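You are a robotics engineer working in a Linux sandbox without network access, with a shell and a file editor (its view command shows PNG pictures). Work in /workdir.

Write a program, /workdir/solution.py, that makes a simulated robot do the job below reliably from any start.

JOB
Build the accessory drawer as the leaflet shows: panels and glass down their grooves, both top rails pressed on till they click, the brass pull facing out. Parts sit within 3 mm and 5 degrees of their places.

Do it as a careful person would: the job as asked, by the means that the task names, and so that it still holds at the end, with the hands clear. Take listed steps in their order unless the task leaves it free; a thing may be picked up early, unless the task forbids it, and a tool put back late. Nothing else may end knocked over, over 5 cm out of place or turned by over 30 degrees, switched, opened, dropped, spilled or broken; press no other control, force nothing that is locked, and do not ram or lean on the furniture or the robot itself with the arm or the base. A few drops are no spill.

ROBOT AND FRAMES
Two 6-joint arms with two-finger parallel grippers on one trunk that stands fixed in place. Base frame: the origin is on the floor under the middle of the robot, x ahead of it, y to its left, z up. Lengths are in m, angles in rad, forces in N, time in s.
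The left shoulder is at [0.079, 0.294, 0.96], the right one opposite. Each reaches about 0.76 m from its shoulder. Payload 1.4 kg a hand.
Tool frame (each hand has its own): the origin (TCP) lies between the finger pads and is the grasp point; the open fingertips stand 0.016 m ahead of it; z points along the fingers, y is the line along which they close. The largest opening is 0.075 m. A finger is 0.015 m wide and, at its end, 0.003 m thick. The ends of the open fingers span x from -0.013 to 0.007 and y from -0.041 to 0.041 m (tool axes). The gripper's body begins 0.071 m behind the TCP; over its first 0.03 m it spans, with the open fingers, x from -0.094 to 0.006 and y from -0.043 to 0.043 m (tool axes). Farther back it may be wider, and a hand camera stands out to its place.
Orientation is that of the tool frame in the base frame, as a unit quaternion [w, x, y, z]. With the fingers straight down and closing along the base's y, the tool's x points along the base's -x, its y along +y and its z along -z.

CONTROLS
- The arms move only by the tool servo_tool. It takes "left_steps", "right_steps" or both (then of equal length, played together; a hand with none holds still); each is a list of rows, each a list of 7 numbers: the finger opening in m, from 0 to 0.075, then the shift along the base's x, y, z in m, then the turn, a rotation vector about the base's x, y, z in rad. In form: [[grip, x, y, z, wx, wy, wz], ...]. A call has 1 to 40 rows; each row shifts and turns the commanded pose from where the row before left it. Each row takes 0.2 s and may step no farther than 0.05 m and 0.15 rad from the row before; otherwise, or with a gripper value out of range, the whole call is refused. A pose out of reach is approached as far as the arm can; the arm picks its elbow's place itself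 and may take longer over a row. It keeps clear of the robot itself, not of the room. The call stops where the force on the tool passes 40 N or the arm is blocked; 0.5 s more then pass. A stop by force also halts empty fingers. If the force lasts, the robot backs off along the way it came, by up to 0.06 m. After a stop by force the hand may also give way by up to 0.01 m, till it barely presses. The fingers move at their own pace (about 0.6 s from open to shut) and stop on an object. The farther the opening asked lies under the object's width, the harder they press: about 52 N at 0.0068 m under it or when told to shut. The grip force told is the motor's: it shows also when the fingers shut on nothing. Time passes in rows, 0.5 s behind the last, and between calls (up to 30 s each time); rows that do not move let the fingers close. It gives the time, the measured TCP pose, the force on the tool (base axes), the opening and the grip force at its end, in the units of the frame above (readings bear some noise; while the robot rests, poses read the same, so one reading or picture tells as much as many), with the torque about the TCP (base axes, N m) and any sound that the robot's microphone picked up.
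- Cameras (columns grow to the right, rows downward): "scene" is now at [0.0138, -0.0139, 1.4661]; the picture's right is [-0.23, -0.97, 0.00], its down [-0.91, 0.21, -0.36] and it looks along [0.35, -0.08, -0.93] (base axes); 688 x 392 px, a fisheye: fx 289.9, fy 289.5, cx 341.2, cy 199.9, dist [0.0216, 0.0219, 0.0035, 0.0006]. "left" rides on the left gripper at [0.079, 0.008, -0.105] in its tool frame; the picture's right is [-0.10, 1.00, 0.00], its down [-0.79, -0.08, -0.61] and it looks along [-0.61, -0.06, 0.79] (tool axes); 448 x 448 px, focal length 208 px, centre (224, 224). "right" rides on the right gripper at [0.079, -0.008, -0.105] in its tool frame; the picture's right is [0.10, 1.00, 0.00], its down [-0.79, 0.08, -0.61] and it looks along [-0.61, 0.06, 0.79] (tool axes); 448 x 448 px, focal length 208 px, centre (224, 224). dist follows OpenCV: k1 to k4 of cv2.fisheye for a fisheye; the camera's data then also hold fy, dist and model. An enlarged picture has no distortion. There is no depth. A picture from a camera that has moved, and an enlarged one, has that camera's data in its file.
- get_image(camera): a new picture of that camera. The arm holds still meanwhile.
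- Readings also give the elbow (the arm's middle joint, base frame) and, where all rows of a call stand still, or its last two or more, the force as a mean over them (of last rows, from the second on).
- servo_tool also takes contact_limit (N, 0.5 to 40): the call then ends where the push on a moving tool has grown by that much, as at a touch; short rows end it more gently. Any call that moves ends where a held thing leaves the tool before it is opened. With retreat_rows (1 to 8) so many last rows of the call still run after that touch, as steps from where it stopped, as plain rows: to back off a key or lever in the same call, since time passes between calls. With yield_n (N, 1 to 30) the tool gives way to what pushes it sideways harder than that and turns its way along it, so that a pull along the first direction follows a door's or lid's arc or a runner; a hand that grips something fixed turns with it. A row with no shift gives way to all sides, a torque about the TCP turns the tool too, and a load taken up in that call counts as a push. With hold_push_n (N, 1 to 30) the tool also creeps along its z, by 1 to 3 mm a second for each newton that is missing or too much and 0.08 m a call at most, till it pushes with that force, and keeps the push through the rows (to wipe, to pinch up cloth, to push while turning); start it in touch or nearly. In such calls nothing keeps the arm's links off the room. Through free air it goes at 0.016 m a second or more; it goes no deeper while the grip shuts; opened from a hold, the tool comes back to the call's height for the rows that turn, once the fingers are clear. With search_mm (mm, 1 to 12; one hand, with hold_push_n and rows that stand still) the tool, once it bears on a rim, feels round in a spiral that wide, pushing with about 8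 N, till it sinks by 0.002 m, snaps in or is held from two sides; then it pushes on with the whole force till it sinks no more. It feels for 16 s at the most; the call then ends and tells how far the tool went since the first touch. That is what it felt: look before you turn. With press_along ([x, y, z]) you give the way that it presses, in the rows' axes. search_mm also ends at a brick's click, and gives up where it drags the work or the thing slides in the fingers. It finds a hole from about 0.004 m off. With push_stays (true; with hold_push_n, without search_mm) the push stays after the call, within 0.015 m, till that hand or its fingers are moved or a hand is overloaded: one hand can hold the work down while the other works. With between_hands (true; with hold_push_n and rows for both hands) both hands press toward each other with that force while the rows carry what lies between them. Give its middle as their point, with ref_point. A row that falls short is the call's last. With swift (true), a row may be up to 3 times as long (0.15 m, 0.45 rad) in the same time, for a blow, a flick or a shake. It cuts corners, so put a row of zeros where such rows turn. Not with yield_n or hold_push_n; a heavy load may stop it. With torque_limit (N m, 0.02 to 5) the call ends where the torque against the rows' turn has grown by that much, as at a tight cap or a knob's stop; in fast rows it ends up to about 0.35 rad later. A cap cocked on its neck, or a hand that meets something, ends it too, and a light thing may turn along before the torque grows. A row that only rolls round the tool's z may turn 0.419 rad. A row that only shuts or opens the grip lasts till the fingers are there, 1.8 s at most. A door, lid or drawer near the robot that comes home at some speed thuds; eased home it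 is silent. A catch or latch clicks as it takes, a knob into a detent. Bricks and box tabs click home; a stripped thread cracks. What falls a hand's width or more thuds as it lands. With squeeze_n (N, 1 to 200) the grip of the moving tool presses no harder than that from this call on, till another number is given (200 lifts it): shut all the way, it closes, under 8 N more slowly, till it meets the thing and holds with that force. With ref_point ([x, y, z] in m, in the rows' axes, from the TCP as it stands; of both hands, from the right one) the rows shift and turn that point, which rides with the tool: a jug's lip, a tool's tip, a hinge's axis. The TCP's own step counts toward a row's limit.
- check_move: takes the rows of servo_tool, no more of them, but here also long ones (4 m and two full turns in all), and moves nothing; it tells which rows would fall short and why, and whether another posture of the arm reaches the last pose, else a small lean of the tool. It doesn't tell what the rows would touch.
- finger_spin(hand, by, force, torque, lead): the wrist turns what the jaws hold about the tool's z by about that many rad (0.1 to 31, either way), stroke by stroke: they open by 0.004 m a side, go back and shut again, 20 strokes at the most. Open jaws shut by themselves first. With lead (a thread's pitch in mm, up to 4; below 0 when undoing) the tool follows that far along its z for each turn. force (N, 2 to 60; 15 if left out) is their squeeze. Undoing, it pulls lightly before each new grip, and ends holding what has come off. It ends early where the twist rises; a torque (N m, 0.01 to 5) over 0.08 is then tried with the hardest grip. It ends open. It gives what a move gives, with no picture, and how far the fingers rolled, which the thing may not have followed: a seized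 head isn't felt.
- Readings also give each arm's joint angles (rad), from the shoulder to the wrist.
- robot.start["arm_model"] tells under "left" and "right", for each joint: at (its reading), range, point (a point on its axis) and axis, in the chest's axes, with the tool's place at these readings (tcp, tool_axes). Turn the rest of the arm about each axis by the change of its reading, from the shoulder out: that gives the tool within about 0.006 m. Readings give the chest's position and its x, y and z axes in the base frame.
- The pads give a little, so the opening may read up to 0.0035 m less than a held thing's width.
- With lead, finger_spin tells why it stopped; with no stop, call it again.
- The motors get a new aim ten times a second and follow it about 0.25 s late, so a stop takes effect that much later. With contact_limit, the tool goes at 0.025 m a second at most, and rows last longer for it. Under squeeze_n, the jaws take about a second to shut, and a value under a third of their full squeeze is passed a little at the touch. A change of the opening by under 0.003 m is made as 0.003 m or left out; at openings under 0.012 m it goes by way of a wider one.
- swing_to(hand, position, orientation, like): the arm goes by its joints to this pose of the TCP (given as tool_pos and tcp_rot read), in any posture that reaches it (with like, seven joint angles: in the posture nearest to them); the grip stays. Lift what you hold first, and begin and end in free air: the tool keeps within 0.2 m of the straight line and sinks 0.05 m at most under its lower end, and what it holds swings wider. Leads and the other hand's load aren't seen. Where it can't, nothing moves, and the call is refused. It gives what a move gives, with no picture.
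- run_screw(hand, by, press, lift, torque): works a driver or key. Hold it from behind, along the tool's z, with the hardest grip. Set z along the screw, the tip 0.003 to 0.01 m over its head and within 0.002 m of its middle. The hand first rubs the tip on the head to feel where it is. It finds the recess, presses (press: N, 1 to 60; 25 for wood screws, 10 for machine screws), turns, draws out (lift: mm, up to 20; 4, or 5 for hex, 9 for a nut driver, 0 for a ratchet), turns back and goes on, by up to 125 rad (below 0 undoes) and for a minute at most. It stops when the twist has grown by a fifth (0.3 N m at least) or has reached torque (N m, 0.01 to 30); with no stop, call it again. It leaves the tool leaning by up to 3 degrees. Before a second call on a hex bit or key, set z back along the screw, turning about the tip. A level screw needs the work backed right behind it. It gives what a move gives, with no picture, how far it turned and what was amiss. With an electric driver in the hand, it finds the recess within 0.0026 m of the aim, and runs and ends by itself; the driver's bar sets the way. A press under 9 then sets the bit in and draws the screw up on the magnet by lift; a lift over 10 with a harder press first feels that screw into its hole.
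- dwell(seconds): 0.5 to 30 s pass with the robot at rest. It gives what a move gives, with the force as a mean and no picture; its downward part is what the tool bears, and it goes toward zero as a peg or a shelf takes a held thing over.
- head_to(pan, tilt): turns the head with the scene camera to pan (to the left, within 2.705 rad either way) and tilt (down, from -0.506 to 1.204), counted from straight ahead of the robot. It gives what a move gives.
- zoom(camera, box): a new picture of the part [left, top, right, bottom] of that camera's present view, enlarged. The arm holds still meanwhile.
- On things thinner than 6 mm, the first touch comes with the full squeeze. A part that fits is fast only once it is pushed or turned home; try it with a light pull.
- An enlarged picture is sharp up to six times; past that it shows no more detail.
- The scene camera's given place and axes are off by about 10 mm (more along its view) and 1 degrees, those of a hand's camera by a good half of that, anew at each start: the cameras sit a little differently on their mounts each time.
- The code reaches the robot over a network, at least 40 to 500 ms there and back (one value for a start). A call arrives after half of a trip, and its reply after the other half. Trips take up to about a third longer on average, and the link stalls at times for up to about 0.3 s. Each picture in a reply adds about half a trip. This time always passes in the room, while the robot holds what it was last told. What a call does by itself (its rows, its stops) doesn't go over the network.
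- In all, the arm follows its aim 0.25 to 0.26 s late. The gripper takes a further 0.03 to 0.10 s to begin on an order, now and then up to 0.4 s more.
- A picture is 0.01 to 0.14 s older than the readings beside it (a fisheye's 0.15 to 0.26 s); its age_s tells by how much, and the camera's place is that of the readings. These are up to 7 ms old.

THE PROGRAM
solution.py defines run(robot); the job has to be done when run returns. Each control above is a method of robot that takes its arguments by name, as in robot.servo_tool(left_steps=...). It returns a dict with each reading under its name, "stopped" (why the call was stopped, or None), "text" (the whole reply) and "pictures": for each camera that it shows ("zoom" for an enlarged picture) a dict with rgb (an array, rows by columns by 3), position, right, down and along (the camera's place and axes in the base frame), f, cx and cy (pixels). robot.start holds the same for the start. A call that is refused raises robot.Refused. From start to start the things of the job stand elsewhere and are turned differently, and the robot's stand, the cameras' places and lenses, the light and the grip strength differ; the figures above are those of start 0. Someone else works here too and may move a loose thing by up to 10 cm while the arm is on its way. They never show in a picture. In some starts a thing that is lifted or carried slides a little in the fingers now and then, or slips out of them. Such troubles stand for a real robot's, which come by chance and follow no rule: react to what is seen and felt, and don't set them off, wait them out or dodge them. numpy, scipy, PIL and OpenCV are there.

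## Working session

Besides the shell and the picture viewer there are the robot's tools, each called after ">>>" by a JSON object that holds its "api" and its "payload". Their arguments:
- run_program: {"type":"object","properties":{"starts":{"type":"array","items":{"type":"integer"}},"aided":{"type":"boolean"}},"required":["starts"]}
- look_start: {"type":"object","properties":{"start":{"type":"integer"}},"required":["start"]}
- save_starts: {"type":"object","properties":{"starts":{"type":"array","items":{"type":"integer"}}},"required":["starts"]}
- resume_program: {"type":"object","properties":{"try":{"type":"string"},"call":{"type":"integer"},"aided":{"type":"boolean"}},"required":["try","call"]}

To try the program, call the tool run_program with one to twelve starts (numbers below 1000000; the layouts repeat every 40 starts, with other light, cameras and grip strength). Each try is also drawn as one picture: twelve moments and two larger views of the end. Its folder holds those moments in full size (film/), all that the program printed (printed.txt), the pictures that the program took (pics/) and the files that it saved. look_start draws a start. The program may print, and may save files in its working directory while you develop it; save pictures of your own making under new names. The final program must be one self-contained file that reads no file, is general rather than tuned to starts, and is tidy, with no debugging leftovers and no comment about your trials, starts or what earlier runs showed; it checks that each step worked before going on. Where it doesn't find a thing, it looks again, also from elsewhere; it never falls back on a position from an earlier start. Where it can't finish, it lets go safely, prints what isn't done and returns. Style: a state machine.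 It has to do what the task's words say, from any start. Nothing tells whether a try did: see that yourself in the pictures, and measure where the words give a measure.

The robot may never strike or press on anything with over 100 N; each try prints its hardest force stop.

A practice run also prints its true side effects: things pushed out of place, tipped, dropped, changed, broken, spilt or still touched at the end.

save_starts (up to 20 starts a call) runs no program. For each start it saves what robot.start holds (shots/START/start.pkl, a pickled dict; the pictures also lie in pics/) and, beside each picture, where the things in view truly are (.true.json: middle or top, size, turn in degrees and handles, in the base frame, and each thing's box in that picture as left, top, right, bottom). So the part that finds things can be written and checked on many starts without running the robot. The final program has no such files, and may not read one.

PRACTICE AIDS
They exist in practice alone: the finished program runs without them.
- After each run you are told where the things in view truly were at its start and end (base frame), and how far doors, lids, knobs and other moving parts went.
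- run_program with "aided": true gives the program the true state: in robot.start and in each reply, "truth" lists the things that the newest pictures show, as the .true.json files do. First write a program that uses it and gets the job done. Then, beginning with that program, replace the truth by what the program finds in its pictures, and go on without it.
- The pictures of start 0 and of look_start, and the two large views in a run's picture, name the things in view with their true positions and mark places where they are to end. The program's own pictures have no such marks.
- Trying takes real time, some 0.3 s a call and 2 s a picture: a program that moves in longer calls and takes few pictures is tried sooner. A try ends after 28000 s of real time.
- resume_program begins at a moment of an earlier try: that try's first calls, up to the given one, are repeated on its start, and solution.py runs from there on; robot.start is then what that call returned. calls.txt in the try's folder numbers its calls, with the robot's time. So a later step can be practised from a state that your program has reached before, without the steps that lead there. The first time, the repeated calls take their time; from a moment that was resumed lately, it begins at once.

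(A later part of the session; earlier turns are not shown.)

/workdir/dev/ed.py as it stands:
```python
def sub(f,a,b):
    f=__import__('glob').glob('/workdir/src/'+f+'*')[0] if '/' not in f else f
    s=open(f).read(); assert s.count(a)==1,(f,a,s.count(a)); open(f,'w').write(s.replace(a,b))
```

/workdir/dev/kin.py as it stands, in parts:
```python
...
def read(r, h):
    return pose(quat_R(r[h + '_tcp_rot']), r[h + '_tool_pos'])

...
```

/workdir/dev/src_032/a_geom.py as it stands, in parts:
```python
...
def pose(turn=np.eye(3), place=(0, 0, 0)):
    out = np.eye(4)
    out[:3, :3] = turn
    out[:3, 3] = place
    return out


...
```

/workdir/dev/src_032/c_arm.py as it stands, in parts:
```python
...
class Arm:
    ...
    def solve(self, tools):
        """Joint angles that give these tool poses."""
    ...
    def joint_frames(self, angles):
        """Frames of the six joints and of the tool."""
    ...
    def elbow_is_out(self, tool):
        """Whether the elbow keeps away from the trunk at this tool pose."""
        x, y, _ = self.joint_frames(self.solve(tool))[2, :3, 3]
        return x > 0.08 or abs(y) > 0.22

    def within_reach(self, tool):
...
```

```bash
cd /workdir && export OMP_NUM_THREADS=1 && python3 - <<'E'
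exec(open('dev/ed.py').read())
sub('c_', '''        """Whether the elbow keeps away from the trunk at this tool pose."""
        x, y, _ = self.joint_frames(self.solve(tool))[2, :3, 3]
        return x > 0.08 or abs(y) > 0.22
''','''        """Whether the elbow keeps away from the trunk at this tool pose, and on the way there from rest."""
        x, y, _ = np.array([self.joint_frames(angles)[2, :3, 3] for angles in np.linspace(self.solve(tool), self.rest_angles, 5)]).T
        return (x[0] > 0.08 or abs(y[0]) > 0.22) and (abs(y) > 0.16 - 0.9 * x).all()
''')
E
cat src/a_geom.py
```

```text
"""Builds the accessory drawer: back, sides, glass, top rails, brass pull.

Every part has an edge model that is fitted to the pictures of the head and hand
cameras. A part is carried to just above its place, steered in by sight from two
sides, lowered, and checked again after the hand has left it.
"""
from contextlib import suppress
from functools import cached_property
from itertools import cycle, islice, product

import cv2
import numpy as np
from scipy.optimize import least_squares
from scipy.spatial.transform import Rotation

MM = 0.001
DEG = np.pi / 180
HANDS = ('left', 'right')
BOARD_TOP = 0.748
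WIDEST = 0.075


# ---------------------------------------------------------------- poses

def rot(vector):
    return cv2.Rodrigues(np.asarray(vector, float).reshape(3))[0]


def rot_x(angle):
    return rot([angle, 0, 0])


def rot_y(angle):
    return rot([0, angle, 0])


def rot_z(angle):
    return rot([0, 0, angle])


def rotvec(matrix):
    return Rotation.from_matrix(matrix).as_rotvec()


def pose(turn=np.eye(3), place=(0, 0, 0)):
    out = np.eye(4)
    out[:3, :3] = turn
    out[:3, 3] = place
    return out


def shift(x=0.0, y=0.0, z=0.0):
    return pose(place=(x, y, z))


def spot(x, y, z, yaw=0):
    """A level pose, from millimetres and degrees."""
    return pose(rot_z(yaw * DEG), np.array([x, y, z]) * MM)


def raised(frames, height):
    return shift(z=height) @ frames


def drawn_back(tools, distance, along_fingers):
    return tools @ shift(z=-distance) if along_fingers else raised(tools, distance)


def flat_pose(x, y, yaw, z=BOARD_TOP):
    return pose(rot_z(yaw), (x, y, z))


def inv(frame):
    return np.linalg.inv(frame)


def from_twist(twist):
    return pose(rot(twist[:3]), twist[3:])


def to_twist(frame):
    return np.r_[rotvec(frame[:3, :3]), frame[:3, 3]]


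def twist_map(frame):
    """Takes a small twist of the parent to the same twist in this frame's own axes."""
    lever = np.eye(6)
    lever[3:, :3] = np.cross(np.eye(3), frame[:3, 3]).T
    return np.kron(np.eye(2), frame[:3, :3].T) @ lever


def between(start, end, share):
    return start @ from_twist(share * to_twist(inv(start) @ end))


def apply(frame, points):
    return points @ np.swapaxes(frame[..., :3, :3], -1, -2) + frame[..., None, :3, 3]


def yaw_of(frame):
    return np.arctan2(frame[..., 1, 0], frame[..., 0, 0])


def near(one, other, degrees, millimetres):
    twist = to_twist(inv(one) @ other)
    return norm(twist[:3]) < degrees * DEG and norm(twist[3:]) < millimetres * MM


def norm(vectors):
    return np.linalg.norm(vectors, axis=-1)


def spread(degrees, millimetres):
    """Covariance of a pose from its standard deviations about and along its axes."""
    deviations = np.r_[np.ones(3) * degrees * DEG, np.ones(3) * millimetres * MM]
    return np.diag(deviations ** 2 + 1e-14)


def tool_turn(yaw, lean):
    """Fingers down, leaning by `lean` toward the heading `yaw`."""
    return rot_z(yaw) @ rot_y(np.pi - lean)


# ---------------------------------------------------------------- shapes (in mm)

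def rectangle(x0, x1, y0, y1, z):
    return [(x0, y0, z), (x1, y0, z), (x1, y1, z), (x0, y1, z)]


def block(x0, x1, y0, y1, z0, z1):
    return np.array(rectangle(x0, x1, y0, y1, z0) + rectangle(x0, x1, y0, y1, z1), float)


def chain(points):
    return list(zip(points[:-1], points[1:]))


def loop(points):
    return chain(list(points) + [points[0]])


def prism_lines(near, far):
    return loop(near) + loop(far) + list(zip(near, far))


def block_lines(corners):
    return prism_lines(corners[:4], corners[4:])


def points_along(lines, step):
    """Points on the lines, the lines' directions there, and a rank to thin them by."""
    lines = np.array(lines, float).reshape(-1, 2, 3)
    way = lines[:, 1] - lines[:, 0]
    counts = np.ceil(norm(way) / step).astype(int)
    line = np.repeat(np.arange(len(lines)), counts)
    index = np.arange(len(line))
    share = (index - (np.cumsum(counts) - counts)[line] + 0.5) / counts[line]
    return ((lines[line, 0] + way[line] * share[:, None]) * MM,
            way[line] / norm(way[line])[:, None], index * 0.618034 % 1)


class Shape:
    """Convex blocks that hide and obstruct, and the edges that show in pictures."""
    FACES = np.array([(0, 1, 2), (4, 5, 6), (0, 1, 5), (1, 2, 6), (2, 3, 7), (3, 0, 4)])

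    def __init__(self, blocks, lines=(), tint=None, clear=False, coarse=8):
        self.corners = np.array(blocks, float) * MM
        a, b, c = np.moveaxis(self.corners[:, self.FACES], 2, 0)
        normal = np.cross(b - a, c - a)
        outward = np.sign((normal * (a - self.corners.mean(1, keepdims=True))).sum(2))
        normal *= (outward / norm(normal))[..., None]
        self.planes = np.concatenate([normal, -(normal * a).sum(2, keepdims=True)], 2)
        self.points, self.tangents, self.rank = points_along(lines, 1)
        every = self.corners.reshape(-1, 3)
        ribs = points_along([line for b in blocks for line in block_lines(b)], coarse)[0]
        self.hull = np.unique(np.vstack([ribs, every]).round(4), axis=0)
        self.half = every.max(0)
        self.box = block(*np.c_[every.min(0), every.max(0)].ravel())
        self.tint = tint
        self.clear = clear


GREEN = np.array([-60.0, 60.0, 0.0])
AMBER = np.array([15.0, 0.0, -15.0])
DARK = np.array([-15.0, -15.0, -15.0])
FLOOR_TOP, POST_TOP, PIN_TOP, PANEL_HALF, NOTCH, RACK_TOP = 16, 88, 97, 35.6, 6, 13.6
HOLES = (-104, 104)


def post_parts(groove):
    """Blocks and lines of a corner post, measured inward from the drawer's corner."""
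    side, lead, mouth = 4.4, 1.5, POST_TOP - 5
    blocks = [block(9, 13, 4, 8, POST_TOP, PIN_TOP)]
    for extra, top in ((0, mouth), (lead, POST_TOP)):
        a, b = side + extra, groove + extra
        blocks += [block(0, 16.4 - extra, 0, 16.4 - extra, 1, top), block(0, 22, 0, 11 - b, 1, top),
                   block(0, 11 - a, 0, 22, 1, top), block(11 + a, 22, 11 + b, 22, 1, top)]
    a, b, core = side + lead, groove + lead, 16.4 - lead
    outline = [(0, 0), (22, 0), (22, 11 - b), (core, 11 - b), (core, core), (11 - a, core), (11 - a, 22), (0, 22)]
    lines = loop([(x, y, POST_TOP) for x, y in outline]) + loop(rectangle(11 + a, 22, 11 + b, 22, POST_TOP))
    lines += [((x, y, FLOOR_TOP), (x, y, POST_TOP)) for x in (0, 22) for y in (0, 22)]
    for s in (-1, 1):
        lines += [((22, 11 + s * groove, FLOOR_TOP), (22, 11 + s * groove, mouth)),
                  ((11 + s * side, 22, FLOOR_TOP), (11 + s * side, 22, mouth))]
    return np.array(blocks), np.array(lines, float)


def drawer_shape():
    blocks = [block(-149.8, 149.8, -109.8, 109.8, 0, FLOOR_TOP - 0.2)]
    lines = loop(blocks[0][4:]) + loop(rectangle(-149.8, 149.8, -109.8, 109.8, 0.7))
    lines += loop(rectangle(-126, 126, -86, 86, FLOOR_TOP + 0.4))
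    for sy, groove in ((1, 4.4), (-1, 2.3)):
        for sx in (1, -1):
            for whole, piece in zip((blocks, lines), post_parts(groove)):
                whole += list(piece * [-sx, -sy, 1] + [150 * sx, 110 * sy, 0])
    return Shape(blocks, lines)


def board_shape():
    fittings = [block(-278, -222, -138, -134, 0, 16)]
    for x, half, places in ((215, 2, (-90, 90)), (280, 4, (-90, 90)), (-215, 4, (-30, 90)), (-280, 4, (-30, 90))):
        fittings += [block(x + s * (half + 0.8), x + s * (half + 6.6), y - 7.8, y + 7.8, 0, RACK_TOP)
                     for y in places for s in (-1, 1)]
    fittings += [block(x - 19.8, x + 19.8, y - 6.8, y + 6.8, 0, 8) for x in (-355, 355) for y in (-60, 60)]
    lines = loop(rectangle(-437.5, 437.5, -167.5, 167.5, 0.2)) + [line for b in fittings for line in block_lines(b)]
    return Shape([block(-440, 440, -170, 170, -8, 0)] + fittings, lines, coarse=50)


def table_shape():
    return Shape([block(140, 1200, -1200, 1200, 600, 740)], coarse=500)


def trunk_shape():
    return Shape([block(-200, 150, -430, 430, 600, 872), block(-100, 70, -80, 80, 872, 1130)], coarse=500)


def backdrop_shape():
    """The clothes and the leaflet behind the board."""
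    return Shape([block(-500, 500, 195, 600, -8, 87), block(190, 700, 225, 600, -8, 260)], coarse=500)


def panel_shape(half):
    body = block(-half, half, -4, 4, -PANEL_HALF, PANEL_HALF)
    lines = [line for y in (-4, 4) for s in (-1, 1) for line in (
        ((2 - half, y, s * PANEL_HALF), (half - 2, y, s * PANEL_HALF)),
        ((s * half, y, 2 - PANEL_HALF), (s * half, y, PANEL_HALF - 2)))]
    return Shape([body], lines + lines[1::2])


def glass_shape():
    top, notch = PANEL_HALF, PANEL_HALF - NOTCH
    outline = [(-133, -top), (133, -top), (133, top), (27.5, top),
               (24.5, notch), (-24.5, notch), (-27.5, top), (-133, top)]
    blocks = [block(-133, 133, -2, 2, -top, notch)] + [block(27.5 * s, 133 * s, -2, 2, 0, top) for s in (-1, 1)]
    return Shape(blocks, prism_lines(*([(x, y, z) for x, z in outline] for y in (-2, 2))), GREEN, clear=True)


def rail_shape():
    body = block(-109.9, 109.9, -10.9, 10.9, -5.9, 5.9)
    lines = block_lines(body)
    lines += [line for line in lines if line[0][0] == line[1][0]]
    for x in HOLES:
        for z in (-6, 6):
            lines += loop([(x + 3.3 * np.cos(a), 3.3 * np.sin(a), z) for a in np.arange(24) * np.pi / 12]) * 6
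    return Shape([body], lines, AMBER)


def pull_shape():
    outline = [(-12.4, -4.7), (-12.25, 8.75), (12.25, 8.75), (12.4, -9), (10.9, -9), (9.2, -6.6), (9.2, 5.4),
               (4.6, 5.4), (4.6, -6.6), (2.9, -9), (1.2, -9), (1.2, 5.4), (-9.5, 5.4), (-9.5, -4.7)]
    near, far = ([(x, y, z) for y, z in outline] for x in (-24, 24))
    blocks = [block(-24, 24, y0, y1, z, 9) for y0, y1, z in (
        (-12.5, 12.5, 5.4), (-12.5, -9.5, -4.7), (1.2, 4.6, -6.6), (9.2, 12.5, -6.6), (1.2, 2.9, -9), (10.9, 12.5, -9))]
    return Shape(blocks, loop(near) + loop(far) + list(zip(near[:4], far[:4])), AMBER)


def finger_shape(side):
    levels = [(15.8, -5, 2.6), (4, -16, 4.7), (-11.3, -25.8, 7.45), (-41, -45, 19.8), (-55, -100, 25), (-70, -100, 25)]
    cuts = [rectangle(back, 6, 0, side * thick, z) for z, back, thick in levels]
    outline = [(6, side * thick, z) for z, _, thick in levels[3::-1]] + [(6, 0, 15.8)]
    outline += [(back, 0, z) for z, back, _ in levels[:4]]
    return Shape([np.array(a + b, float) for a, b in chain(cuts)], chain(outline), DARK, coarse=12)


def palm_shape():
    return Shape([block(-100, 7, -50, 50, -94, -65), block(-72, -16, -28, 28, -195, -94),
                  block(-16, 82, -14, 14, -128, -117)], coarse=20)


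class Body:
    """A frame whose pose is estimated, perhaps riding on another and with a shape."""

    def __init__(self, shape=None, parent=None, frame=np.eye(4)):
        self.shape = shape
        self.parent = parent
        self.expect(frame, spread(0, 0))

    def expect(self, frame, cov):
        """Set what is believed of the pose before the next pictures are fitted."""
        self.local = self.prior = frame
        self.cov = self.prior_cov = cov

    def loosen(self, cov):
        self.expect(self.local, self.cov + cov)

    def attach(self, parent):
        frame = self.world if parent is None else inv(parent.world) @ self.world
        self.parent = parent
        self.expect(frame, self.cov)

    def rides_on(self, other):
        return self is other or (self.parent is not None and self.parent.rides_on(other))

    @property
    def world(self):
        return self.local if self.parent is None else self.parent.world @ self.local

    @property
    def box(self):
        return apply(self.world, self.shape.box)

    @property
    def blocks(self):
        return apply(self.world, self.shape.corners)

    @property
    def hull(self):
        return apply(self.world, self.shape.hull)

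    @property
    def planes(self):
        return self.shape.planes @ inv(self.world)


def clearance(points, bodies, margins=0.0, enough=0.05):
    """Least distance, beyond their margins, of each set of points (..., n, 3) from the bodies."""
    flat = points.reshape(-1, 3).astype(np.float32)
    least = np.full(len(flat), enough, np.float32)
    for body in bodies:
        box = body.box
        close = np.flatnonzero(((flat > box.min(0) - enough) & (flat < box.max(0) + enough)).all(1))
        if len(close):
            spots = flat[close].T
            found = least[close]
            for planes in body.planes.astype(np.float32):
                found = np.minimum(found, (planes[:, :3] @ spots + planes[:, 3:]).max(0))
            least[close] = found
    return (least.reshape(points.shape[:-1]) - margins).min(-1)
```

```bash
cd /workdir && export OMP_NUM_THREADS=1 && grep -n -A4 "def elbow_is_out" src/c_arm.py && cat dev/simplan.py | head -40 && cat dev/rec.py dev/hook.py
```

```text
95:    def elbow_is_out(self, tool):
96-        """Whether the elbow keeps away from the trunk at this tool pose, and on the way there from rest."""
97-        x, y, _ = np.array([self.joint_frames(angles)[2, :3, 3] for angles in np.linspace(self.solve(tool), self.rest_angles, 5)]).T
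98-        return (x[0] > 0.08 or abs(y[0]) > 0.22) and (abs(y) > 0.16 - 0.9 * x).all()
99-
# plans the whole job on the true layouts, teleporting things
exec(open('/workdir/dev/tools.py').read())
for s in [int(a) for a in sys.argv[1:]] or range(40):
    w=true_world(s); w.head.local=pose(place=(0.02,0,1.47)); P=Planner(w); out=[]; t=time.time()
    for a in w.arms:
        a.tool=a.tool_at(a.rest_angles); a.predict()
        for l,f in zip(a.links,a.joint_frames(a.rest_angles)[1:]): l.local=f
    while w.to_do and len(out)<14:
        T=P.next_transfer()
        if T is None: out.append('FAIL '+w.to_do[0].name); break
        lean=np.degrees(np.arcsin(-T.hold[2,0])); tag=T.arm.name[0].upper()
        if T.thing is w.drawer:
            out.append('DRAG%s %.0f>%.0f,y%.0f(l%.0f)'%(tag,yaw_of(T.goal[0])/DEG,yaw_of(T.goal[-1])/DEG,T.goal[-1][1,3]/MM,lean)); w.drawer.local=w.board.world@T.goal[-1]
        elif T.base is w.board:
            out.append('STAGE%s %s(%.1f)'%(tag,T.thing.name[-4:],P.pick_costs(T.thing,T.arm)[T.index])); T.thing.local=w.board.world@T.goal
        else:
            c=P.pick_costs(T.thing,T.arm)[T.index]+P.seat_costs(T.thing,T.arm,T.goal,w.drawer.world[None])[0,T.index]
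            for f,sg in zip(T.arm.fingers,(1,-1)): f.local=shift(y=sg*T.width/2)
            lo=next(P.lookouts(T),None)
            out.append('%s%.1f/%s'%(tag,c,'NO' if lo is None else '%.0f'%(100*norm((lo@w.other(T.arm).camera.local-T.over_goal(0))[:2,3])))); T.thing.parent=w.drawer; T.thing.local=T.goal; T.thing.done=True; T.thing.found=True
    print(s,' '.join(out),'%.0fs'%(time.time()-t),flush=True)
import pickle as _pk, time as _tm
class Recorder:
    def __init__(s,robot):
        s._r=robot; s.start=robot.start; s.Refused=robot.Refused; s.n=0; s.f=open('log.pkl','wb'); s.truth={}; s.t=0
        s._put('start',{},robot.start)
    def _put(s,name,args,r):
        r=dict(r); r['pictures']={c:{k:v for k,v in p.items() if k!='rgb'} for c,p in r.get('pictures',{}).items()}
        s.t=r.get('time_s',s.t)
        _pk.dump((s.n,name,args,r),s.f); s.f.flush()
    def __getattr__(s,name):
        def call(**a):
            s.n+=1
            try: r=getattr(s._r,name)(**a)
            except s.Refused as e:
                s._put(name,a,{'refused':str(e)}); raise
            s._put(name,a,r); return r
        return call
def show(T):
    e=Rotation.from_matrix(T[:3,:3]).as_euler('ZYX',degrees=True)
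    return '(%.1f %.1f %.1f | y%.1f p%.1f r%.1f)'%(*T[:3,3]*1000,*e)
def tw(T):
    t=to_twist(T); return '[%.1f %.1f %.1f|%.1f %.1f %.1f]'%(*t[:3]/DEG,*t[3:]/MM)
def sd(c):
    t=np.sqrt(np.diag(c)); return '<%.2f %.2f %.2f deg %.2f %.2f %.2f mm>'%(*t[:3]/DEG,*t[3:]/MM)
_logf=None
def log(*a):
    global _logf
    if _logf is None: _logf=open('dbg.txt','w')
    print(*a,file=_logf,flush=True)
np.set_printoptions(precision=2,suppress=True,linewidth=170)
np.set_printoptions(precision=2,suppress=True,linewidth=170)
import functools as _ft
def _wrap(cls,name,after=None,before=None):
    f=getattr(cls,name)
    @_ft.wraps(f)
    def g(s,*a,**k):
        if before: before(s,*a,**k)
        r=f(s,*a,**k)
        if after: after(s,r,*a,**k)
        return r
    setattr(cls,name,g)
def _nm(b): return getattr(b,'name','board')
_fits=[]
_wrap(World,'fit',lambda w,r,*a: _fits.append(r))
def _obs(w,shows,views,marks,thing=None,doubts=None):
    arms=[a for a in w.arms if any(v.camera is a.camera for v in views)]
    k=int(len(_fits)>1 and _fits[1].support()-0.04>_fits[0].support()); fit=w._last=_fits[k]
    sup=lambda bs:'/'.join('%02.0f'%(100*fit.support(bs,[v])) for v in views)
    log('  ',w.robot.n,'obs'+['','n','W'][len(_fits)-1+k],' '.join(a.name[0]+tw(inv(a.tool)@a.hand.world) for a in arms),'M',sup(marks),*(['T',sup([thing]),'d'+tw(inv(thing.prior)@thing.local)] if thing else []))
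_wrap(World,'observe',_obs,lambda *a: _fits.clear())
_wrap(World,'best_pose',lambda w,r,b,fr,d,v: log('  ',w.robot.n,'best',_nm(b),'%.2f'%r,show(b.world)),lambda *a: _fits.clear())
_wrap(World,'listen',lambda w,r,rd: log('  ',w.robot.n,'HEARD',rd['heard']) if rd.get('heard') else None)
def _task(p,t):
    if t: log(type(t).__name__.upper().replace('TRANSFER','TASK'),t.thing.name,t.arm.name,'to',t.base and _nm(t.base),'take',show(t.take),*([] if t.goal is None else ['goal',show(t.goal if t.goal.ndim==2 else t.goal[-1]),t.goal.shape[:-2]]))
_wrap(Job,'approach',None,lambda j: (log(j.robot.n,'%.0fs'%j.robot.t,'APPROACH'), j.task.giver and (_task(0,j.task),log('   meeting',show(j.task.thing.world)))))
_wrap(Planner,'next_transfer',_task)
_wrap(Mover,'can_travel',lambda m,r,a,t: log('   lookout',r and show(t)))
_wrap(Job,'measure',lambda j,r,d=None: log('      OFF',(j.offset/MM).ravel().round(1),'roll %.1f'%(to_twist(inv(j.task.over_goal(0))@j.task.thing.world)[0]/DEG),'lead',((j.task.arm.aim-j.task.arm.tool)[:3,3]/MM).round(0),'inhand',tw(j.task.hold@inv(j.task.arm.hand.world)@j.task.thing.world)))
_wrap(Mover,'set_grip',lambda m,r,a,o: log('   grip',a.opening))
_wrap(Mover,'press',lambda m,r,a,f: log('   push',f,a.force,show(a.tool),show(a.aim)))
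_wrap(Arm,'update',lambda a,r,rd: setattr(a,'force',np.array(rd[a.name+'_contact_force'])))
for _n,_f in list(vars(Job).items()):
    if callable(_f) and _f.__code__.co_argcount==1 and _n not in ('run','check_load') and not hasattr(_f,'__wrapped__'):
        _wrap(Job,_n,None,lambda j,_n=_n: log(j.robot.n,'%.0fs'%j.robot.t,_n.upper()))
import builtins as _bi
def print(*a,**k):
    _bi.print(*a,**k)
    if 'file' not in k: log('PRINT',*a)
def run(robot):
    global JOB
    JOB=Job(Recorder(robot))
    try: JOB.run()
    except Exception:
        import traceback; log(traceback.format_exc()); print('CRASH',traceback.format_exc()[-300:])
```

```bash
cd /workdir && export OMP_NUM_THREADS=1 && (timeout 560 python3 dev/simplan.py $(seq 0 19) > /tmp/sp1.txt 2>&1 & timeout 560 python3 dev/simplan.py $(seq 20 39) > /tmp/sp2.txt 2>&1; wait); cat /tmp/sp1.txt /tmp/sp2.txt | grep -c . ; grep -h "NO\|FAIL\|Error" /tmp/sp1.txt /tmp/sp2.txt; head -3 /tmp/sp1.txt
```

```text
19
0 DRAGR 6>-36,y0(l7) R3.0/36 L1.4/29 L2.1/36 R1.2/29 STAGEL rail(9.8) L2.0/36 R0.2/29 L0.6/36 82s
1 STAGEL pull(8.1) DRAGL 2>-34,y-50(l0) R0.3/29 L0.9/28 L0.3/36 R0.1/29 L0.1/29 R0.0/29 L0.6/36 68s
2 DRAGL -0>-24,y-50(l0) R0.3/29 L1.3/28 L0.2/29 R0.1/31 L0.1/29 R0.0/29 L2.5/38 46s
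```

```bash
cd /workdir && cat src/*.py > solution.py && python3 -m pyflakes solution.py; python3 -c "import runpy; runpy.run_path('solution.py')" && cp -r src dev/src_033 && grep -n "open(\|pickle\|truth\|log(" solution.py | head
```

```text
682:                self.slopes[axis][better] = cv2.Scharr(np.log(colour + 20), -1, axis, 1 - axis)[better] / 32
706:        light = np.log(self.colour[..., 0] + 20)
1112:        return (np.log(green / blue * np.sqrt(green / red)) / 0.25 - 1.1).clip(0, 1)
python3.13: No module named pyflakes
```

>>> {"api": "run_program", "payload": {"starts": [101,102,103,104,105,106,107,108,109,110,111,112]}}

```text
start 101: the program ran to its end; ended at 700 s after 543 calls; force stops 0; side effects: none; picture: runs/033_start101/film.png
truly, at the start (base frame, m): drawer floor middle [0.496, -0.225, 0.796], turned 3.0 degrees; side panel middle [0.503, 0.036, 0.784], turned -89.0 degrees; side panel middle [0.503, 0.101, 0.784], turned -89.0 degrees; back panel middle [0.478, -0.46, 0.784], turned 1.0 degrees; glass pane middle [0.477, -0.395, 0.784], turned 1.0 degrees; brass pull middle [0.354, 0.122, 0.756], turned 135.0 degrees; top rail middle [0.487, 0.238, 0.754], turned -111.0 degrees; top rail middle [0.488, -0.604, 0.754], turned 88.0 degrees; grey work board middle [0.475, -0.18, 0.752], turned -89.0 degrees
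truly, at the end (base frame, m): drawer floor middle [0.425, -0.183, 0.796], turned 154.0 degrees; side panel middle [0.55, -0.244, 0.8], turned -26.0 degrees; side panel middle [0.301, -0.122, 0.8], turned 154.0 degrees; back panel middle [0.382, -0.272, 0.8], turned -26.0 degrees; glass pane middle [0.47, -0.094, 0.8], turned -26.0 degrees; brass pull middle [0.473, -0.088, 0.824], turned 154.0 degrees; top rail middle [0.301, -0.121, 0.842], turned 153.0 degrees; top rail middle [0.55, -0.245, 0.842], turned 154.0 degrees
The drawer is built.

start 102: the program ran to its end; ended at 696 s after 499 calls; force stops 0; side effects: none; picture: runs/033_start102/film.png
truly, at the start (base frame, m): drawer floor middle [0.434, -0.011, 0.796], turned -90.0 degrees; side panel middle [0.463, 0.205, 0.784], turned -90.0 degrees; side panel middle [0.462, 0.27, 0.784], turned -90.0 degrees; back panel middle [0.436, -0.291, 0.784], turned 0.0 degrees; glass pane middle [0.436, -0.226, 0.784], turned 0.0 degrees; brass pull middle [0.278, 0.302, 0.756], turned 168.0 degrees; top rail middle [0.451, 0.426, 0.754], turned 3.0 degrees; top rail middle [0.412, -0.4, 0.758], turned -94.0 degrees; grey work board middle [0.434, -0.011, 0.752], turned -90.0 degrees
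truly, at the end (base frame, m): drawer floor middle [0.408, -0.012, 0.796], turned -126.0 degrees; side panel middle [0.327, -0.125, 0.8], turned -126.0 degrees; side panel middle [0.49, 0.1, 0.8], turned -126.0 degrees; back panel middle [0.489, -0.069, 0.8], turned 54.0 degrees; glass pane middle [0.327, 0.045, 0.8], turned 54.0 degrees; brass pull middle [0.321, 0.049, 0.824], turned -126.0 degrees; top rail middle [0.489, 0.101, 0.842], turned -126.0 degrees; top rail middle [0.327, -0.125, 0.842], turned -126.0 degrees
The drawer is built.

start 103: the program ran to its end; ended at 769 s after 495 calls; force stops 0; side effects: none; picture: runs/033_start103/film.png
truly, at the start (base frame, m): drawer floor middle [0.495, -0.009, 0.796], turned 175.0 degrees; side panel middle [0.518, 0.247, 0.784], turned -90.0 degrees; side panel middle [0.518, 0.312, 0.784], turned -90.0 degrees; back panel middle [0.485, -0.248, 0.784], turned 0.0 degrees; glass pane middle [0.485, -0.183, 0.784], turned 0.0 degrees; brass pull middle [0.369, 0.343, 0.756], turned -179.0 degrees; top rail middle [0.494, 0.456, 0.756], turned -124.0 degrees; top rail middle [0.5, -0.384, 0.754], turned 89.0 degrees; grey work board middle [0.486, 0.032, 0.752], turned -90.0 degrees
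truly, at the end (base frame, m): drawer floor middle [0.434, 0.035, 0.796], turned -124.0 degrees; side panel middle [0.357, -0.081, 0.8], turned -124.0 degrees; side panel middle [0.513, 0.149, 0.8], turned -124.0 degrees; back panel middle [0.517, -0.02, 0.8], turned 56.0 degrees; glass pane middle [0.352, 0.089, 0.8], turned 56.0 degrees; brass pull middle [0.346, 0.093, 0.824], turned -124.0 degrees; top rail middle [0.512, 0.15, 0.842], turned -124.0 degrees; top rail middle [0.356, -0.08, 0.842], turned 56.0 degrees
The drawer is built.

start 104: the program ran to its end; ended at 715 s after 522 calls; force stops 0; side effects: none; picture: runs/033_start104/film.png
truly, at the start (base frame, m): drawer floor middle [0.418, -0.06, 0.796], turned 14.0 degrees; side panel middle [0.455, 0.125, 0.784], turned -90.0 degrees; side panel middle [0.455, 0.19, 0.784], turned -90.0 degrees; back panel middle [0.425, -0.37, 0.784], turned 0.0 degrees; glass pane middle [0.425, -0.305, 0.784], turned 0.0 degrees; brass pull middle [0.262, 0.21, 0.756], turned -166.0 degrees; top rail middle [0.425, 0.265, 0.762], turned -90.0 degrees; top rail middle [0.468, -0.504, 0.754], turned -94.0 degrees; grey work board middle [0.425, -0.09, 0.752], turned -90.0 degrees
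truly, at the end (base frame, m): drawer floor middle [0.399, -0.088, 0.796], turned -130.0 degrees; side panel middle [0.31, -0.194, 0.8], turned -130.0 degrees; side panel middle [0.49, 0.017, 0.8], turned -130.0 degrees; back panel middle [0.475, -0.152, 0.8], turned 50.0 degrees; glass pane middle [0.324, -0.023, 0.8], turned 50.0 degrees; brass pull middle [0.318, -0.019, 0.824], turned -130.0 degrees; top rail middle [0.489, 0.018, 0.842], turned -131.0 degrees; top rail middle [0.309, -0.194, 0.842], turned -131.0 degrees
The drawer is built.

start 105: the program ran to its end; ended at 745 s after 506 calls; force stops 0; side effects: none; picture: runs/033_start105/film.png
truly, at the start (base frame, m): drawer floor middle [0.565, 0.006, 0.796], turned -82.0 degrees; side panel middle [0.555, 0.226, 0.784], turned -90.0 degrees; side panel middle [0.555, 0.291, 0.784], turned -90.0 degrees; back panel middle [0.521, -0.268, 0.784], turned 0.0 degrees; glass pane middle [0.521, -0.203, 0.784], turned 0.0 degrees; brass pull middle [0.498, 0.428, 0.756], turned 4.0 degrees; top rail middle [0.526, 0.367, 0.762], turned -90.0 degrees; top rail middle [0.468, -0.366, 0.762], turned 55.0 degrees; grey work board middle [0.523, 0.012, 0.752], turned -90.0 degrees
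truly, at the end (base frame, m): drawer floor middle [0.471, 0.011, 0.796], turned -125.0 degrees; side panel middle [0.392, -0.104, 0.8], turned -125.0 degrees; side panel middle [0.551, 0.124, 0.8], turned -125.0 degrees; back panel middle [0.553, -0.045, 0.8], turned 55.0 degrees; glass pane middle [0.39, 0.068, 0.8], turned 55.0 degrees; brass pull middle [0.384, 0.071, 0.824], turned -125.0 degrees; top rail middle [0.551, 0.125, 0.842], turned -125.0 degrees; top rail middle [0.391, -0.103, 0.842], turned 55.0 degrees
The drawer is built.

start 106: the program ran to its end; ended at 832 s after 540 calls; force stops 0; side effects: none; picture: runs/033_start106/film.png
truly, at the start (base frame, m): drawer floor middle [0.38, -0.172, 0.796], turned 160.0 degrees; side panel middle [0.408, 0.076, 0.784], turned -91.0 degrees; side panel middle [0.409, 0.141, 0.784], turned -91.0 degrees; back panel middle [0.366, -0.419, 0.784], turned -1.0 degrees; glass pane middle [0.367, -0.354, 0.784], turned -1.0 degrees; brass pull middle [0.238, 0.204, 0.756], turned -174.0 degrees; top rail middle [0.459, 0.275, 0.754], turned 89.0 degrees; top rail middle [0.315, -0.569, 0.754], turned -11.0 degrees; grey work board middle [0.372, -0.139, 0.752], turned -91.0 degrees
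truly, at the end (base frame, m): drawer floor middle [0.38, -0.172, 0.796], turned 160.0 degrees; side panel middle [0.51, -0.221, 0.8], turned -20.0 degrees; side panel middle [0.249, -0.124, 0.8], turned 160.0 degrees; back panel middle [0.344, -0.265, 0.8], turned -20.0 degrees; glass pane middle [0.413, -0.079, 0.8], turned -20.0 degrees; brass pull middle [0.416, -0.072, 0.824], turned 160.0 degrees; top rail middle [0.249, -0.124, 0.842], turned -20.0 degrees; top rail middle [0.51, -0.22, 0.842], turned 160.0 degrees
lift: the left arm was stopped: stopped in row 6 (left hand): the held thing left the tool; the commanded pose is now the measured one
lift: the left arm was stopped: stopped in row 6 (left hand): the held thing left the tool; the commanded pose is now the measured one
The drawer is built.

start 107: the program ran to its end; ended at 624 s after 519 calls; force stops 0; side effects: none; picture: runs/033_start107/film.png
truly, at the start (base frame, m): drawer floor middle [0.518, -0.14, 0.796], turned -166.0 degrees; side panel middle [0.555, 0.125, 0.784], turned -90.0 degrees; side panel middle [0.555, 0.19, 0.784], turned -90.0 degrees; back panel middle [0.525, -0.37, 0.784], turned 0.0 degrees; glass pane middle [0.525, -0.305, 0.784], turned 0.0 degrees; brass pull middle [0.411, 0.125, 0.756], turned -118.0 degrees; top rail middle [0.617, 0.293, 0.76], turned 130.0 degrees; top rail middle [0.479, -0.475, 0.759], turned -88.0 degrees
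truly, at the end (base frame, m): drawer floor middle [0.474, -0.095, 0.796], turned -136.0 degrees; side panel middle [0.374, -0.191, 0.8], turned -136.0 degrees; side panel middle [0.575, 0.001, 0.8], turned -136.0 degrees; back panel middle [0.543, -0.166, 0.8], turned 44.0 degrees; glass pane middle [0.405, -0.023, 0.8], turned 44.0 degrees; brass pull middle [0.4, -0.018, 0.824], turned -136.0 degrees; top rail middle [0.574, 0.001, 0.842], turned 44.0 degrees; top rail middle [0.373, -0.191, 0.842], turned -136.0 degrees
The drawer is built.

start 108: the program ran to its end; ended at 818 s after 580 calls; force stops 1, the hardest at 45 N; side effects: none; picture: runs/033_start108/film.png
truly, at the start (base frame, m): drawer floor middle [0.485, -0.07, 0.796], turned -90.0 degrees; side panel middle [0.458, 0.183, 0.784], turned -89.0 degrees; side panel middle [0.458, 0.248, 0.784], turned -89.0 degrees; back panel middle [0.434, -0.312, 0.784], turned 1.0 degrees; glass pane middle [0.433, -0.247, 0.784], turned 1.0 degrees; brass pull middle [0.273, -0.081, 0.756], turned -82.0 degrees; top rail middle [0.469, 0.357, 0.754], turned 128.0 degrees; top rail middle [0.42, -0.368, 0.762], turned -83.0 degrees; grey work board middle [0.431, -0.032, 0.752], turned -89.0 degrees
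truly, at the end (base frame, m): drawer floor middle [0.461, -0.024, 0.796], turned -108.0 degrees; side panel middle [0.419, -0.157, 0.8], turned -108.0 degrees; side panel middle [0.504, 0.108, 0.8], turned -108.0 degrees; back panel middle [0.555, -0.055, 0.8], turned 72.0 degrees; glass pane middle [0.367, 0.007, 0.8], turned 72.0 degrees; brass pull middle [0.36, 0.009, 0.824], turned -108.0 degrees; top rail middle [0.504, 0.108, 0.842], turned 72.0 degrees; top rail middle [0.418, -0.157, 0.842], turned -108.0 degrees
align: the back panel or its place is not where it should be
align: the back panel or its place is not where it should be
carry: the back panel does not show in the hand
align: the back panel or its place is not where it should be
carry: the back panel does not show in the hand
put_back: the right arm was stopped: stopped in row 4 (right hand): the force on the tool passed its limit at 45 N (the readings are from after the stop); the commanded pose is now the measured one
The drawer is built.

start 109: the program ran to its end; ended at 792 s after 499 calls; force stops 0; side effects: none; picture: runs/033_start109/film.png
truly, at the start (base frame, m): drawer floor middle [0.474, -0.106, 0.796], turned -85.0 degrees; side panel middle [0.513, 0.08, 0.784], turned -90.0 degrees; side panel middle [0.513, 0.145, 0.784], turned -90.0 degrees; back panel middle [0.479, -0.415, 0.784], turned 0.0 degrees; glass pane middle [0.479, -0.35, 0.784], turned 0.0 degrees; brass pull middle [0.355, 0.165, 0.756], turned 116.0 degrees; top rail middle [0.527, 0.27, 0.754], turned -89.0 degrees; top rail middle [0.466, -0.531, 0.754], turned 81.0 degrees; grey work board middle [0.481, -0.135, 0.752], turned -90.0 degrees
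truly, at the end (base frame, m): drawer floor middle [0.428, -0.128, 0.796], turned -103.0 degrees; side panel middle [0.398, -0.264, 0.8], turned -103.0 degrees; side panel middle [0.459, 0.008, 0.8], turned -103.0 degrees; back panel middle [0.525, -0.149, 0.8], turned 77.0 degrees; glass pane middle [0.331, -0.106, 0.8], turned 77.0 degrees; brass pull middle [0.325, -0.105, 0.824], turned -103.0 degrees; top rail middle [0.459, 0.007, 0.842], turned -103.0 degrees; top rail middle [0.397, -0.264, 0.842], turned 77.0 degrees
The drawer is built.

start 110: the program ran to its end; ended at 803 s after 637 calls; force stops 0; side effects: none; picture: runs/033_start110/film.png
truly, at the start (base frame, m): drawer floor middle [0.37, -0.1, 0.796], turned -90.0 degrees; side panel middle [0.4, 0.115, 0.784], turned -90.0 degrees; side panel middle [0.4, 0.18, 0.784], turned -90.0 degrees; back panel middle [0.37, -0.38, 0.784], turned 0.0 degrees; glass pane middle [0.37, -0.315, 0.784], turned 0.0 degrees; brass pull middle [0.206, 0.231, 0.756], turned -101.0 degrees; top rail middle [0.421, 0.318, 0.754], turned 101.0 degrees; top rail middle [0.389, -0.463, 0.76], turned -69.0 degrees; grey work board middle [0.37, -0.1, 0.752], turned -90.0 degrees; olive lounge shorts middle [0.699, 0.135, 0.77], its own corners (two of the hem, then the upper outer ends) [[0.748, 0.126, 0.741], [0.744, 0.237, 0.741], [0.627, 0.26, 0.744], [0.602, 0.118, 0.743]], the middle of its top edge [0.676, 0.216, 0.741], 19% lying open
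truly, at the end (base frame, m): drawer floor middle [0.37, -0.1, 0.796], turned -90.0 degrees; side panel middle [0.371, -0.239, 0.8], turned -90.0 degrees; side panel middle [0.37, 0.04, 0.8], turned -90.0 degrees; back panel middle [0.47, -0.099, 0.8], turned 90.0 degrees; glass pane middle [0.271, -0.099, 0.8], turned 90.0 degrees; brass pull middle [0.264, -0.099, 0.824], turned -90.0 degrees; top rail middle [0.37, 0.039, 0.842], turned 90.0 degrees; top rail middle [0.37, -0.239, 0.842], turned -90.0 degrees
descend: the brass pull has moved
descend: the right hand is held up
check: the brass pull does not sit in its place
The drawer is built.

start 111: the program ran to its end; ended at 635 s after 557 calls; force stops 0; side effects: none; picture: runs/033_start111/film.png
truly, at the start (base frame, m): drawer floor middle [0.537, -0.079, 0.796], turned -89.0 degrees; side panel middle [0.565, 0.136, 0.784], turned -89.0 degrees; side panel middle [0.564, 0.201, 0.784], turned -89.0 degrees; back panel middle [0.54, -0.359, 0.784], turned 1.0 degrees; glass pane middle [0.54, -0.294, 0.784], turned 1.0 degrees; brass pull middle [0.417, 0.17, 0.756], turned -93.0 degrees; top rail middle [0.528, 0.304, 0.759], turned 84.0 degrees; top rail middle [0.492, -0.503, 0.754], turned -74.0 degrees; grey work board middle [0.537, -0.079, 0.752], turned -89.0 degrees
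truly, at the end (base frame, m): drawer floor middle [0.487, -0.075, 0.796], turned -119.0 degrees; side panel middle [0.421, -0.197, 0.8], turned -119.0 degrees; side panel middle [0.553, 0.047, 0.8], turned -119.0 degrees; back panel middle [0.574, -0.121, 0.8], turned 61.0 degrees; glass pane middle [0.4, -0.028, 0.8], turned 61.0 degrees; brass pull middle [0.393, -0.025, 0.824], turned -119.0 degrees; top rail middle [0.554, 0.047, 0.842], turned 62.0 degrees; top rail middle [0.42, -0.197, 0.842], turned -119.0 degrees
The drawer is built.

start 112: the program ran to its end; ended at 615 s after 523 calls; force stops 0; side effects: none; picture: runs/033_start112/film.png
truly, at the start (base frame, m): drawer floor middle [0.565, 0.099, 0.796], turned 180.0 degrees; side panel middle [0.554, 0.237, 0.784], turned -89.0 degrees; side panel middle [0.553, 0.302, 0.784], turned -89.0 degrees; back panel middle [0.532, -0.258, 0.784], turned 1.0 degrees; glass pane middle [0.531, -0.193, 0.784], turned 1.0 degrees; brass pull middle [0.354, 0.346, 0.756], turned -18.0 degrees; top rail middle [0.561, 0.424, 0.758], turned 60.0 degrees; top rail middle [0.497, -0.328, 0.762], turned 92.0 degrees; grey work board middle [0.527, 0.022, 0.752], turned -89.0 degrees
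truly, at the end (base frame, m): drawer floor middle [0.474, 0.017, 0.796], turned -139.0 degrees; side panel middle [0.37, -0.075, 0.8], turned -139.0 degrees; side panel middle [0.579, 0.108, 0.8], turned -139.0 degrees; back panel middle [0.54, -0.057, 0.8], turned 41.0 degrees; glass pane middle [0.408, 0.092, 0.8], turned 41.0 degrees; brass pull middle [0.404, 0.097, 0.824], turned -139.0 degrees; top rail middle [0.578, 0.109, 0.842], turned 41.0 degrees; top rail middle [0.37, -0.075, 0.842], turned 41.0 degrees
The drawer is built.
```

```bash
cd /workdir && cp solution.py dev/solution_033.py && ls runs/033_start108 && ls runs/033_start108/pics | wc -l && head -120 runs/033_start108/calls.txt | cut -c1-150
```

```text
calls.txt
film
film.png
pics
printed.txt
solution.py
774
1 0.3 s zoom
2 4.7 s servo_tool
3 4.9 s zoom
4 9.2 s servo_tool
5 10.5 s head_to
6 10.7 s zoom
7 11.0 s zoom
8 11.3 s zoom
9 13.8 s zoom
10 14.2 s zoom
11 14.7 s zoom
12 15.1 s zoom
13 16.1 s zoom
14 16.4 s zoom
15 16.7 s zoom
16 17.0 s zoom
17 17.6 s zoom
18 17.9 s zoom
19 18.2 s zoom
20 18.7 s zoom
21 19.2 s zoom
22 19.6 s zoom
23 20.1 s zoom
24 21.9 s zoom
25 23.6 s zoom
26 24.8 s zoom
27 43.8 s servo_tool
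28 44.0 s get_image
29 47.3 s servo_tool
30 49.1 s servo_tool
31 49.3 s get_image
32 52.4 s servo_tool
33 52.6 s get_image
34 54.5 s servo_tool
35 56.1 s servo_tool
36 58.0 s servo_tool
37 58.2 s zoom
38 60.7 s servo_tool
39 62.4 s servo_tool
40 62.5 s zoom
41 65.0 s servo_tool
42 67.5 s servo_tool
43 67.7 s zoom
44 70.3 s servo_tool
45 72.0 s servo_tool
46 72.2 s zoom
47 74.2 s servo_tool
48 75.5 s servo_tool
49 77.8 s servo_tool
50 84.5 s servo_tool
51 84.7 s zoom
52 85.0 s zoom
53 85.3 s zoom
54 85.8 s zoom
55 86.7 s zoom
56 87.2 s zoom
57 87.6 s zoom
58 88.1 s zoom
59 88.8 s zoom
60 89.4 s zoom
61 103.9 s servo_tool
62 104.0 s get_image
63 107.2 s servo_tool
64 109.0 s servo_tool
65 109.2 s get_image
66 112.2 s servo_tool
67 112.4 s get_image
68 114.6 s servo_tool
69 116.5 s servo_tool
70 116.7 s get_image
71 116.9 s zoom
72 123.6 s servo_tool
73 123.8 s get_image
74 124.0 s zoom
75 132.6 s check_move
76 138.3 s servo_tool
77 138.5 s get_image
78 139.4 s zoom
79 139.7 s zoom
80 139.9 s zoom
81 144.8 s get_image
82 145.5 s zoom
83 145.8 s zoom
84 146.1 s zoom
85 150.7 s servo_tool
86 156.6 s servo_tool
87 158.2 s servo_tool
88 158.4 s zoom
89 158.7 s zoom
90 159.0 s zoom
91 159.4 s get_image
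92 159.7 s zoom
93 166.2 s servo_tool
94 166.4 s get_image
95 166.7 s zoom
96 172.7 s check_move
97 178.0 s servo_tool
98 178.2 s get_image
99 179.2 s zoom
100 179.5 s zoom
101 179.7 s zoom
102 184.3 s get_image
103 185.8 s zoom
104 186.1 s zoom
105 186.3 s zoom
106 190.9 s servo_tool
107 196.2 s servo_tool
108 197.9 s servo_tool
109 198.1 s zoom
110 198.3 s zoom
111 198.6 s zoom
112 199.1 s get_image
113 199.3 s zoom
114 204.1 s servo_tool
115 204.2 s get_image
116 204.6 s zoom
117 209.2 s servo_tool
118 211.1 s servo_tool
119 211.3 s zoom
120 211.6 s zoom
```

View /workdir/runs/033_start108/film.png

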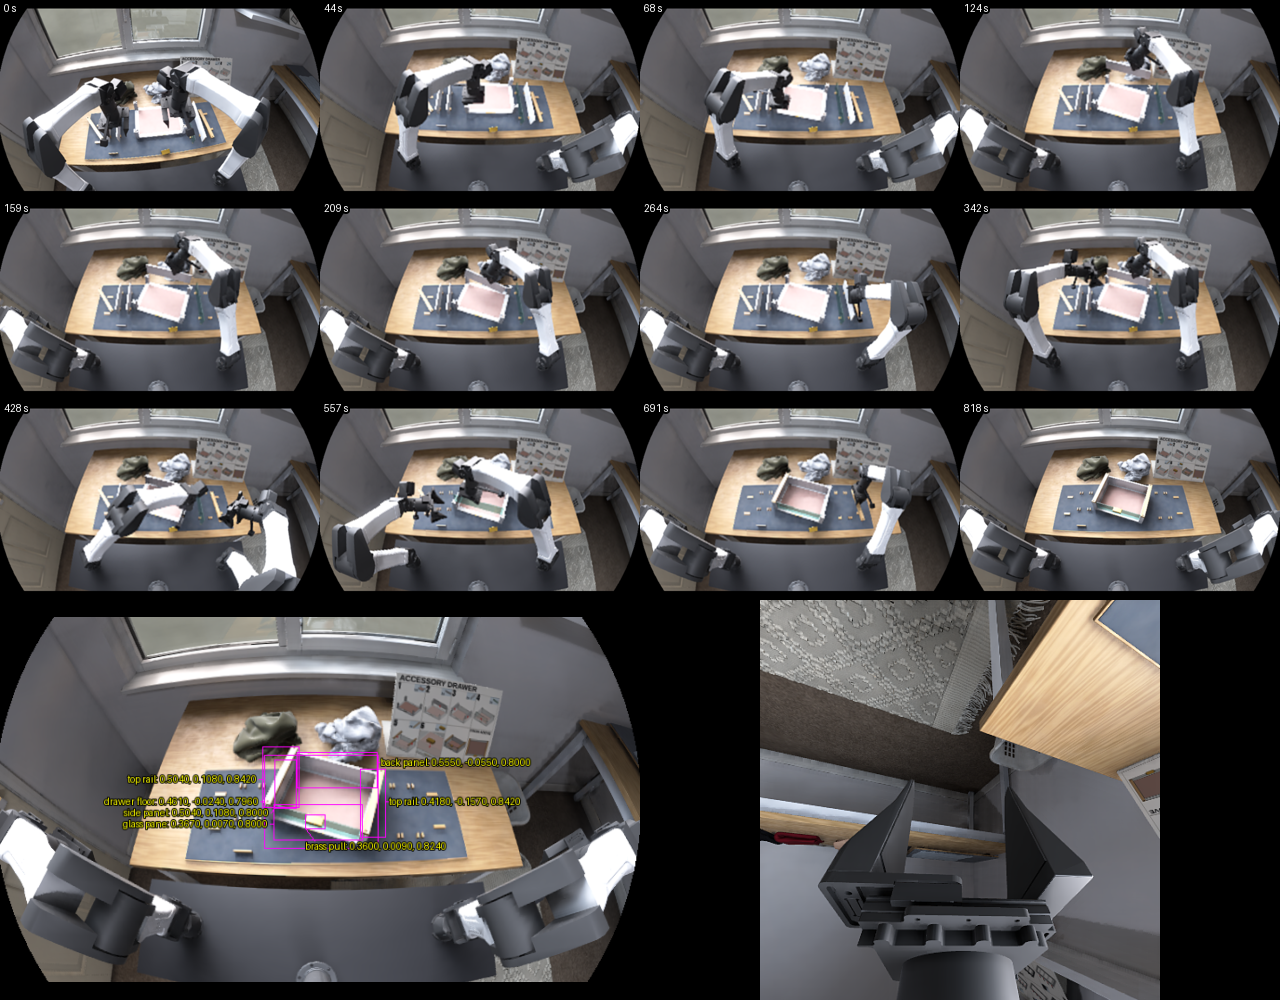

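```bash
cd /workdir && dev/mk 2>&1 | tail -1
```

```text
(no output)
```

>>> {"api": "run_program", "payload": {"starts": [108,110], "aided": true}}

```text
start 108: the program ran to its end; ended at 654 s after 500 calls; force stops 0; side effects: none; picture: runs/034_start108/film.png
truly, at the start (base frame, m): drawer floor middle [0.485, -0.07, 0.796], turned -90.0 degrees; side panel middle [0.458, 0.183, 0.784], turned -89.0 degrees; side panel middle [0.458, 0.248, 0.784], turned -89.0 degrees; back panel middle [0.434, -0.312, 0.784], turned 1.0 degrees; glass pane middle [0.433, -0.247, 0.784], turned 1.0 degrees; brass pull middle [0.273, -0.081, 0.756], turned -82.0 degrees; top rail middle [0.469, 0.357, 0.754], turned 128.0 degrees; top rail middle [0.42, -0.368, 0.762], turned -83.0 degrees; grey work board middle [0.431, -0.032, 0.752], turned -89.0 degrees
truly, at the end (base frame, m): drawer floor middle [0.46, -0.024, 0.796], turned -108.0 degrees; side panel middle [0.417, -0.157, 0.8], turned -108.0 degrees; side panel middle [0.502, 0.109, 0.8], turned -108.0 degrees; back panel middle [0.555, -0.054, 0.8], turned 72.0 degrees; glass pane middle [0.365, 0.006, 0.8], turned 72.0 degrees; brass pull middle [0.359, 0.008, 0.824], turned -108.0 degrees; top rail middle [0.502, 0.108, 0.842], turned 72.0 degrees; top rail middle [0.418, -0.157, 0.842], turned -108.0 degrees
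The drawer is built.

start 110: the program ran to its end; ended at 545 s after 386 calls; force stops 0; side effects: none; picture: runs/034_start110/film.png
truly, at the start (base frame, m): drawer floor middle [0.37, -0.1, 0.796], turned -90.0 degrees; side panel middle [0.4, 0.115, 0.784], turned -90.0 degrees; side panel middle [0.4, 0.18, 0.784], turned -90.0 degrees; back panel middle [0.37, -0.38, 0.784], turned 0.0 degrees; glass pane middle [0.37, -0.315, 0.784], turned 0.0 degrees; brass pull middle [0.206, 0.231, 0.756], turned -101.0 degrees; top rail middle [0.421, 0.318, 0.754], turned 101.0 degrees; top rail middle [0.389, -0.463, 0.76], turned -69.0 degrees; grey work board middle [0.37, -0.1, 0.752], turned -90.0 degrees; olive lounge shorts middle [0.699, 0.135, 0.77], its own corners (two of the hem, then the upper outer ends) [[0.748, 0.126, 0.741], [0.744, 0.237, 0.741], [0.627, 0.26, 0.744], [0.602, 0.118, 0.743]], the middle of its top edge [0.676, 0.216, 0.741], 19% lying open
truly, at the end (base frame, m): drawer floor middle [0.403, -0.1, 0.796], turned -94.0 degrees; side panel middle [0.394, -0.239, 0.8], turned -94.0 degrees; side panel middle [0.411, 0.038, 0.8], turned -94.0 degrees; back panel middle [0.501, -0.108, 0.8], turned 86.0 degrees; glass pane middle [0.304, -0.093, 0.8], turned 86.0 degrees; brass pull middle [0.206, 0.231, 0.756], turned -101.0 degrees; top rail middle [0.416, 0.319, 0.754], turned 101.0 degrees; top rail middle [0.389, -0.463, 0.76], turned -69.0 degrees
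lift: the left arm was stopped: stopped in row 6 (left hand): the held thing left the tool; the commanded pose is now the measured one
plan: no hand can bring the first top rail to its place
plan: no hand can bring the first top rail to its place
plan: no hand can bring the first top rail to its place
plan: no hand can bring the first top rail to its place
plan: no hand can bring the first top rail to its place
plan: no hand can bring the first top rail to its place
plan: no hand can bring the first top rail to its place
Not done: first top rail, second top rail, brass pull.
```

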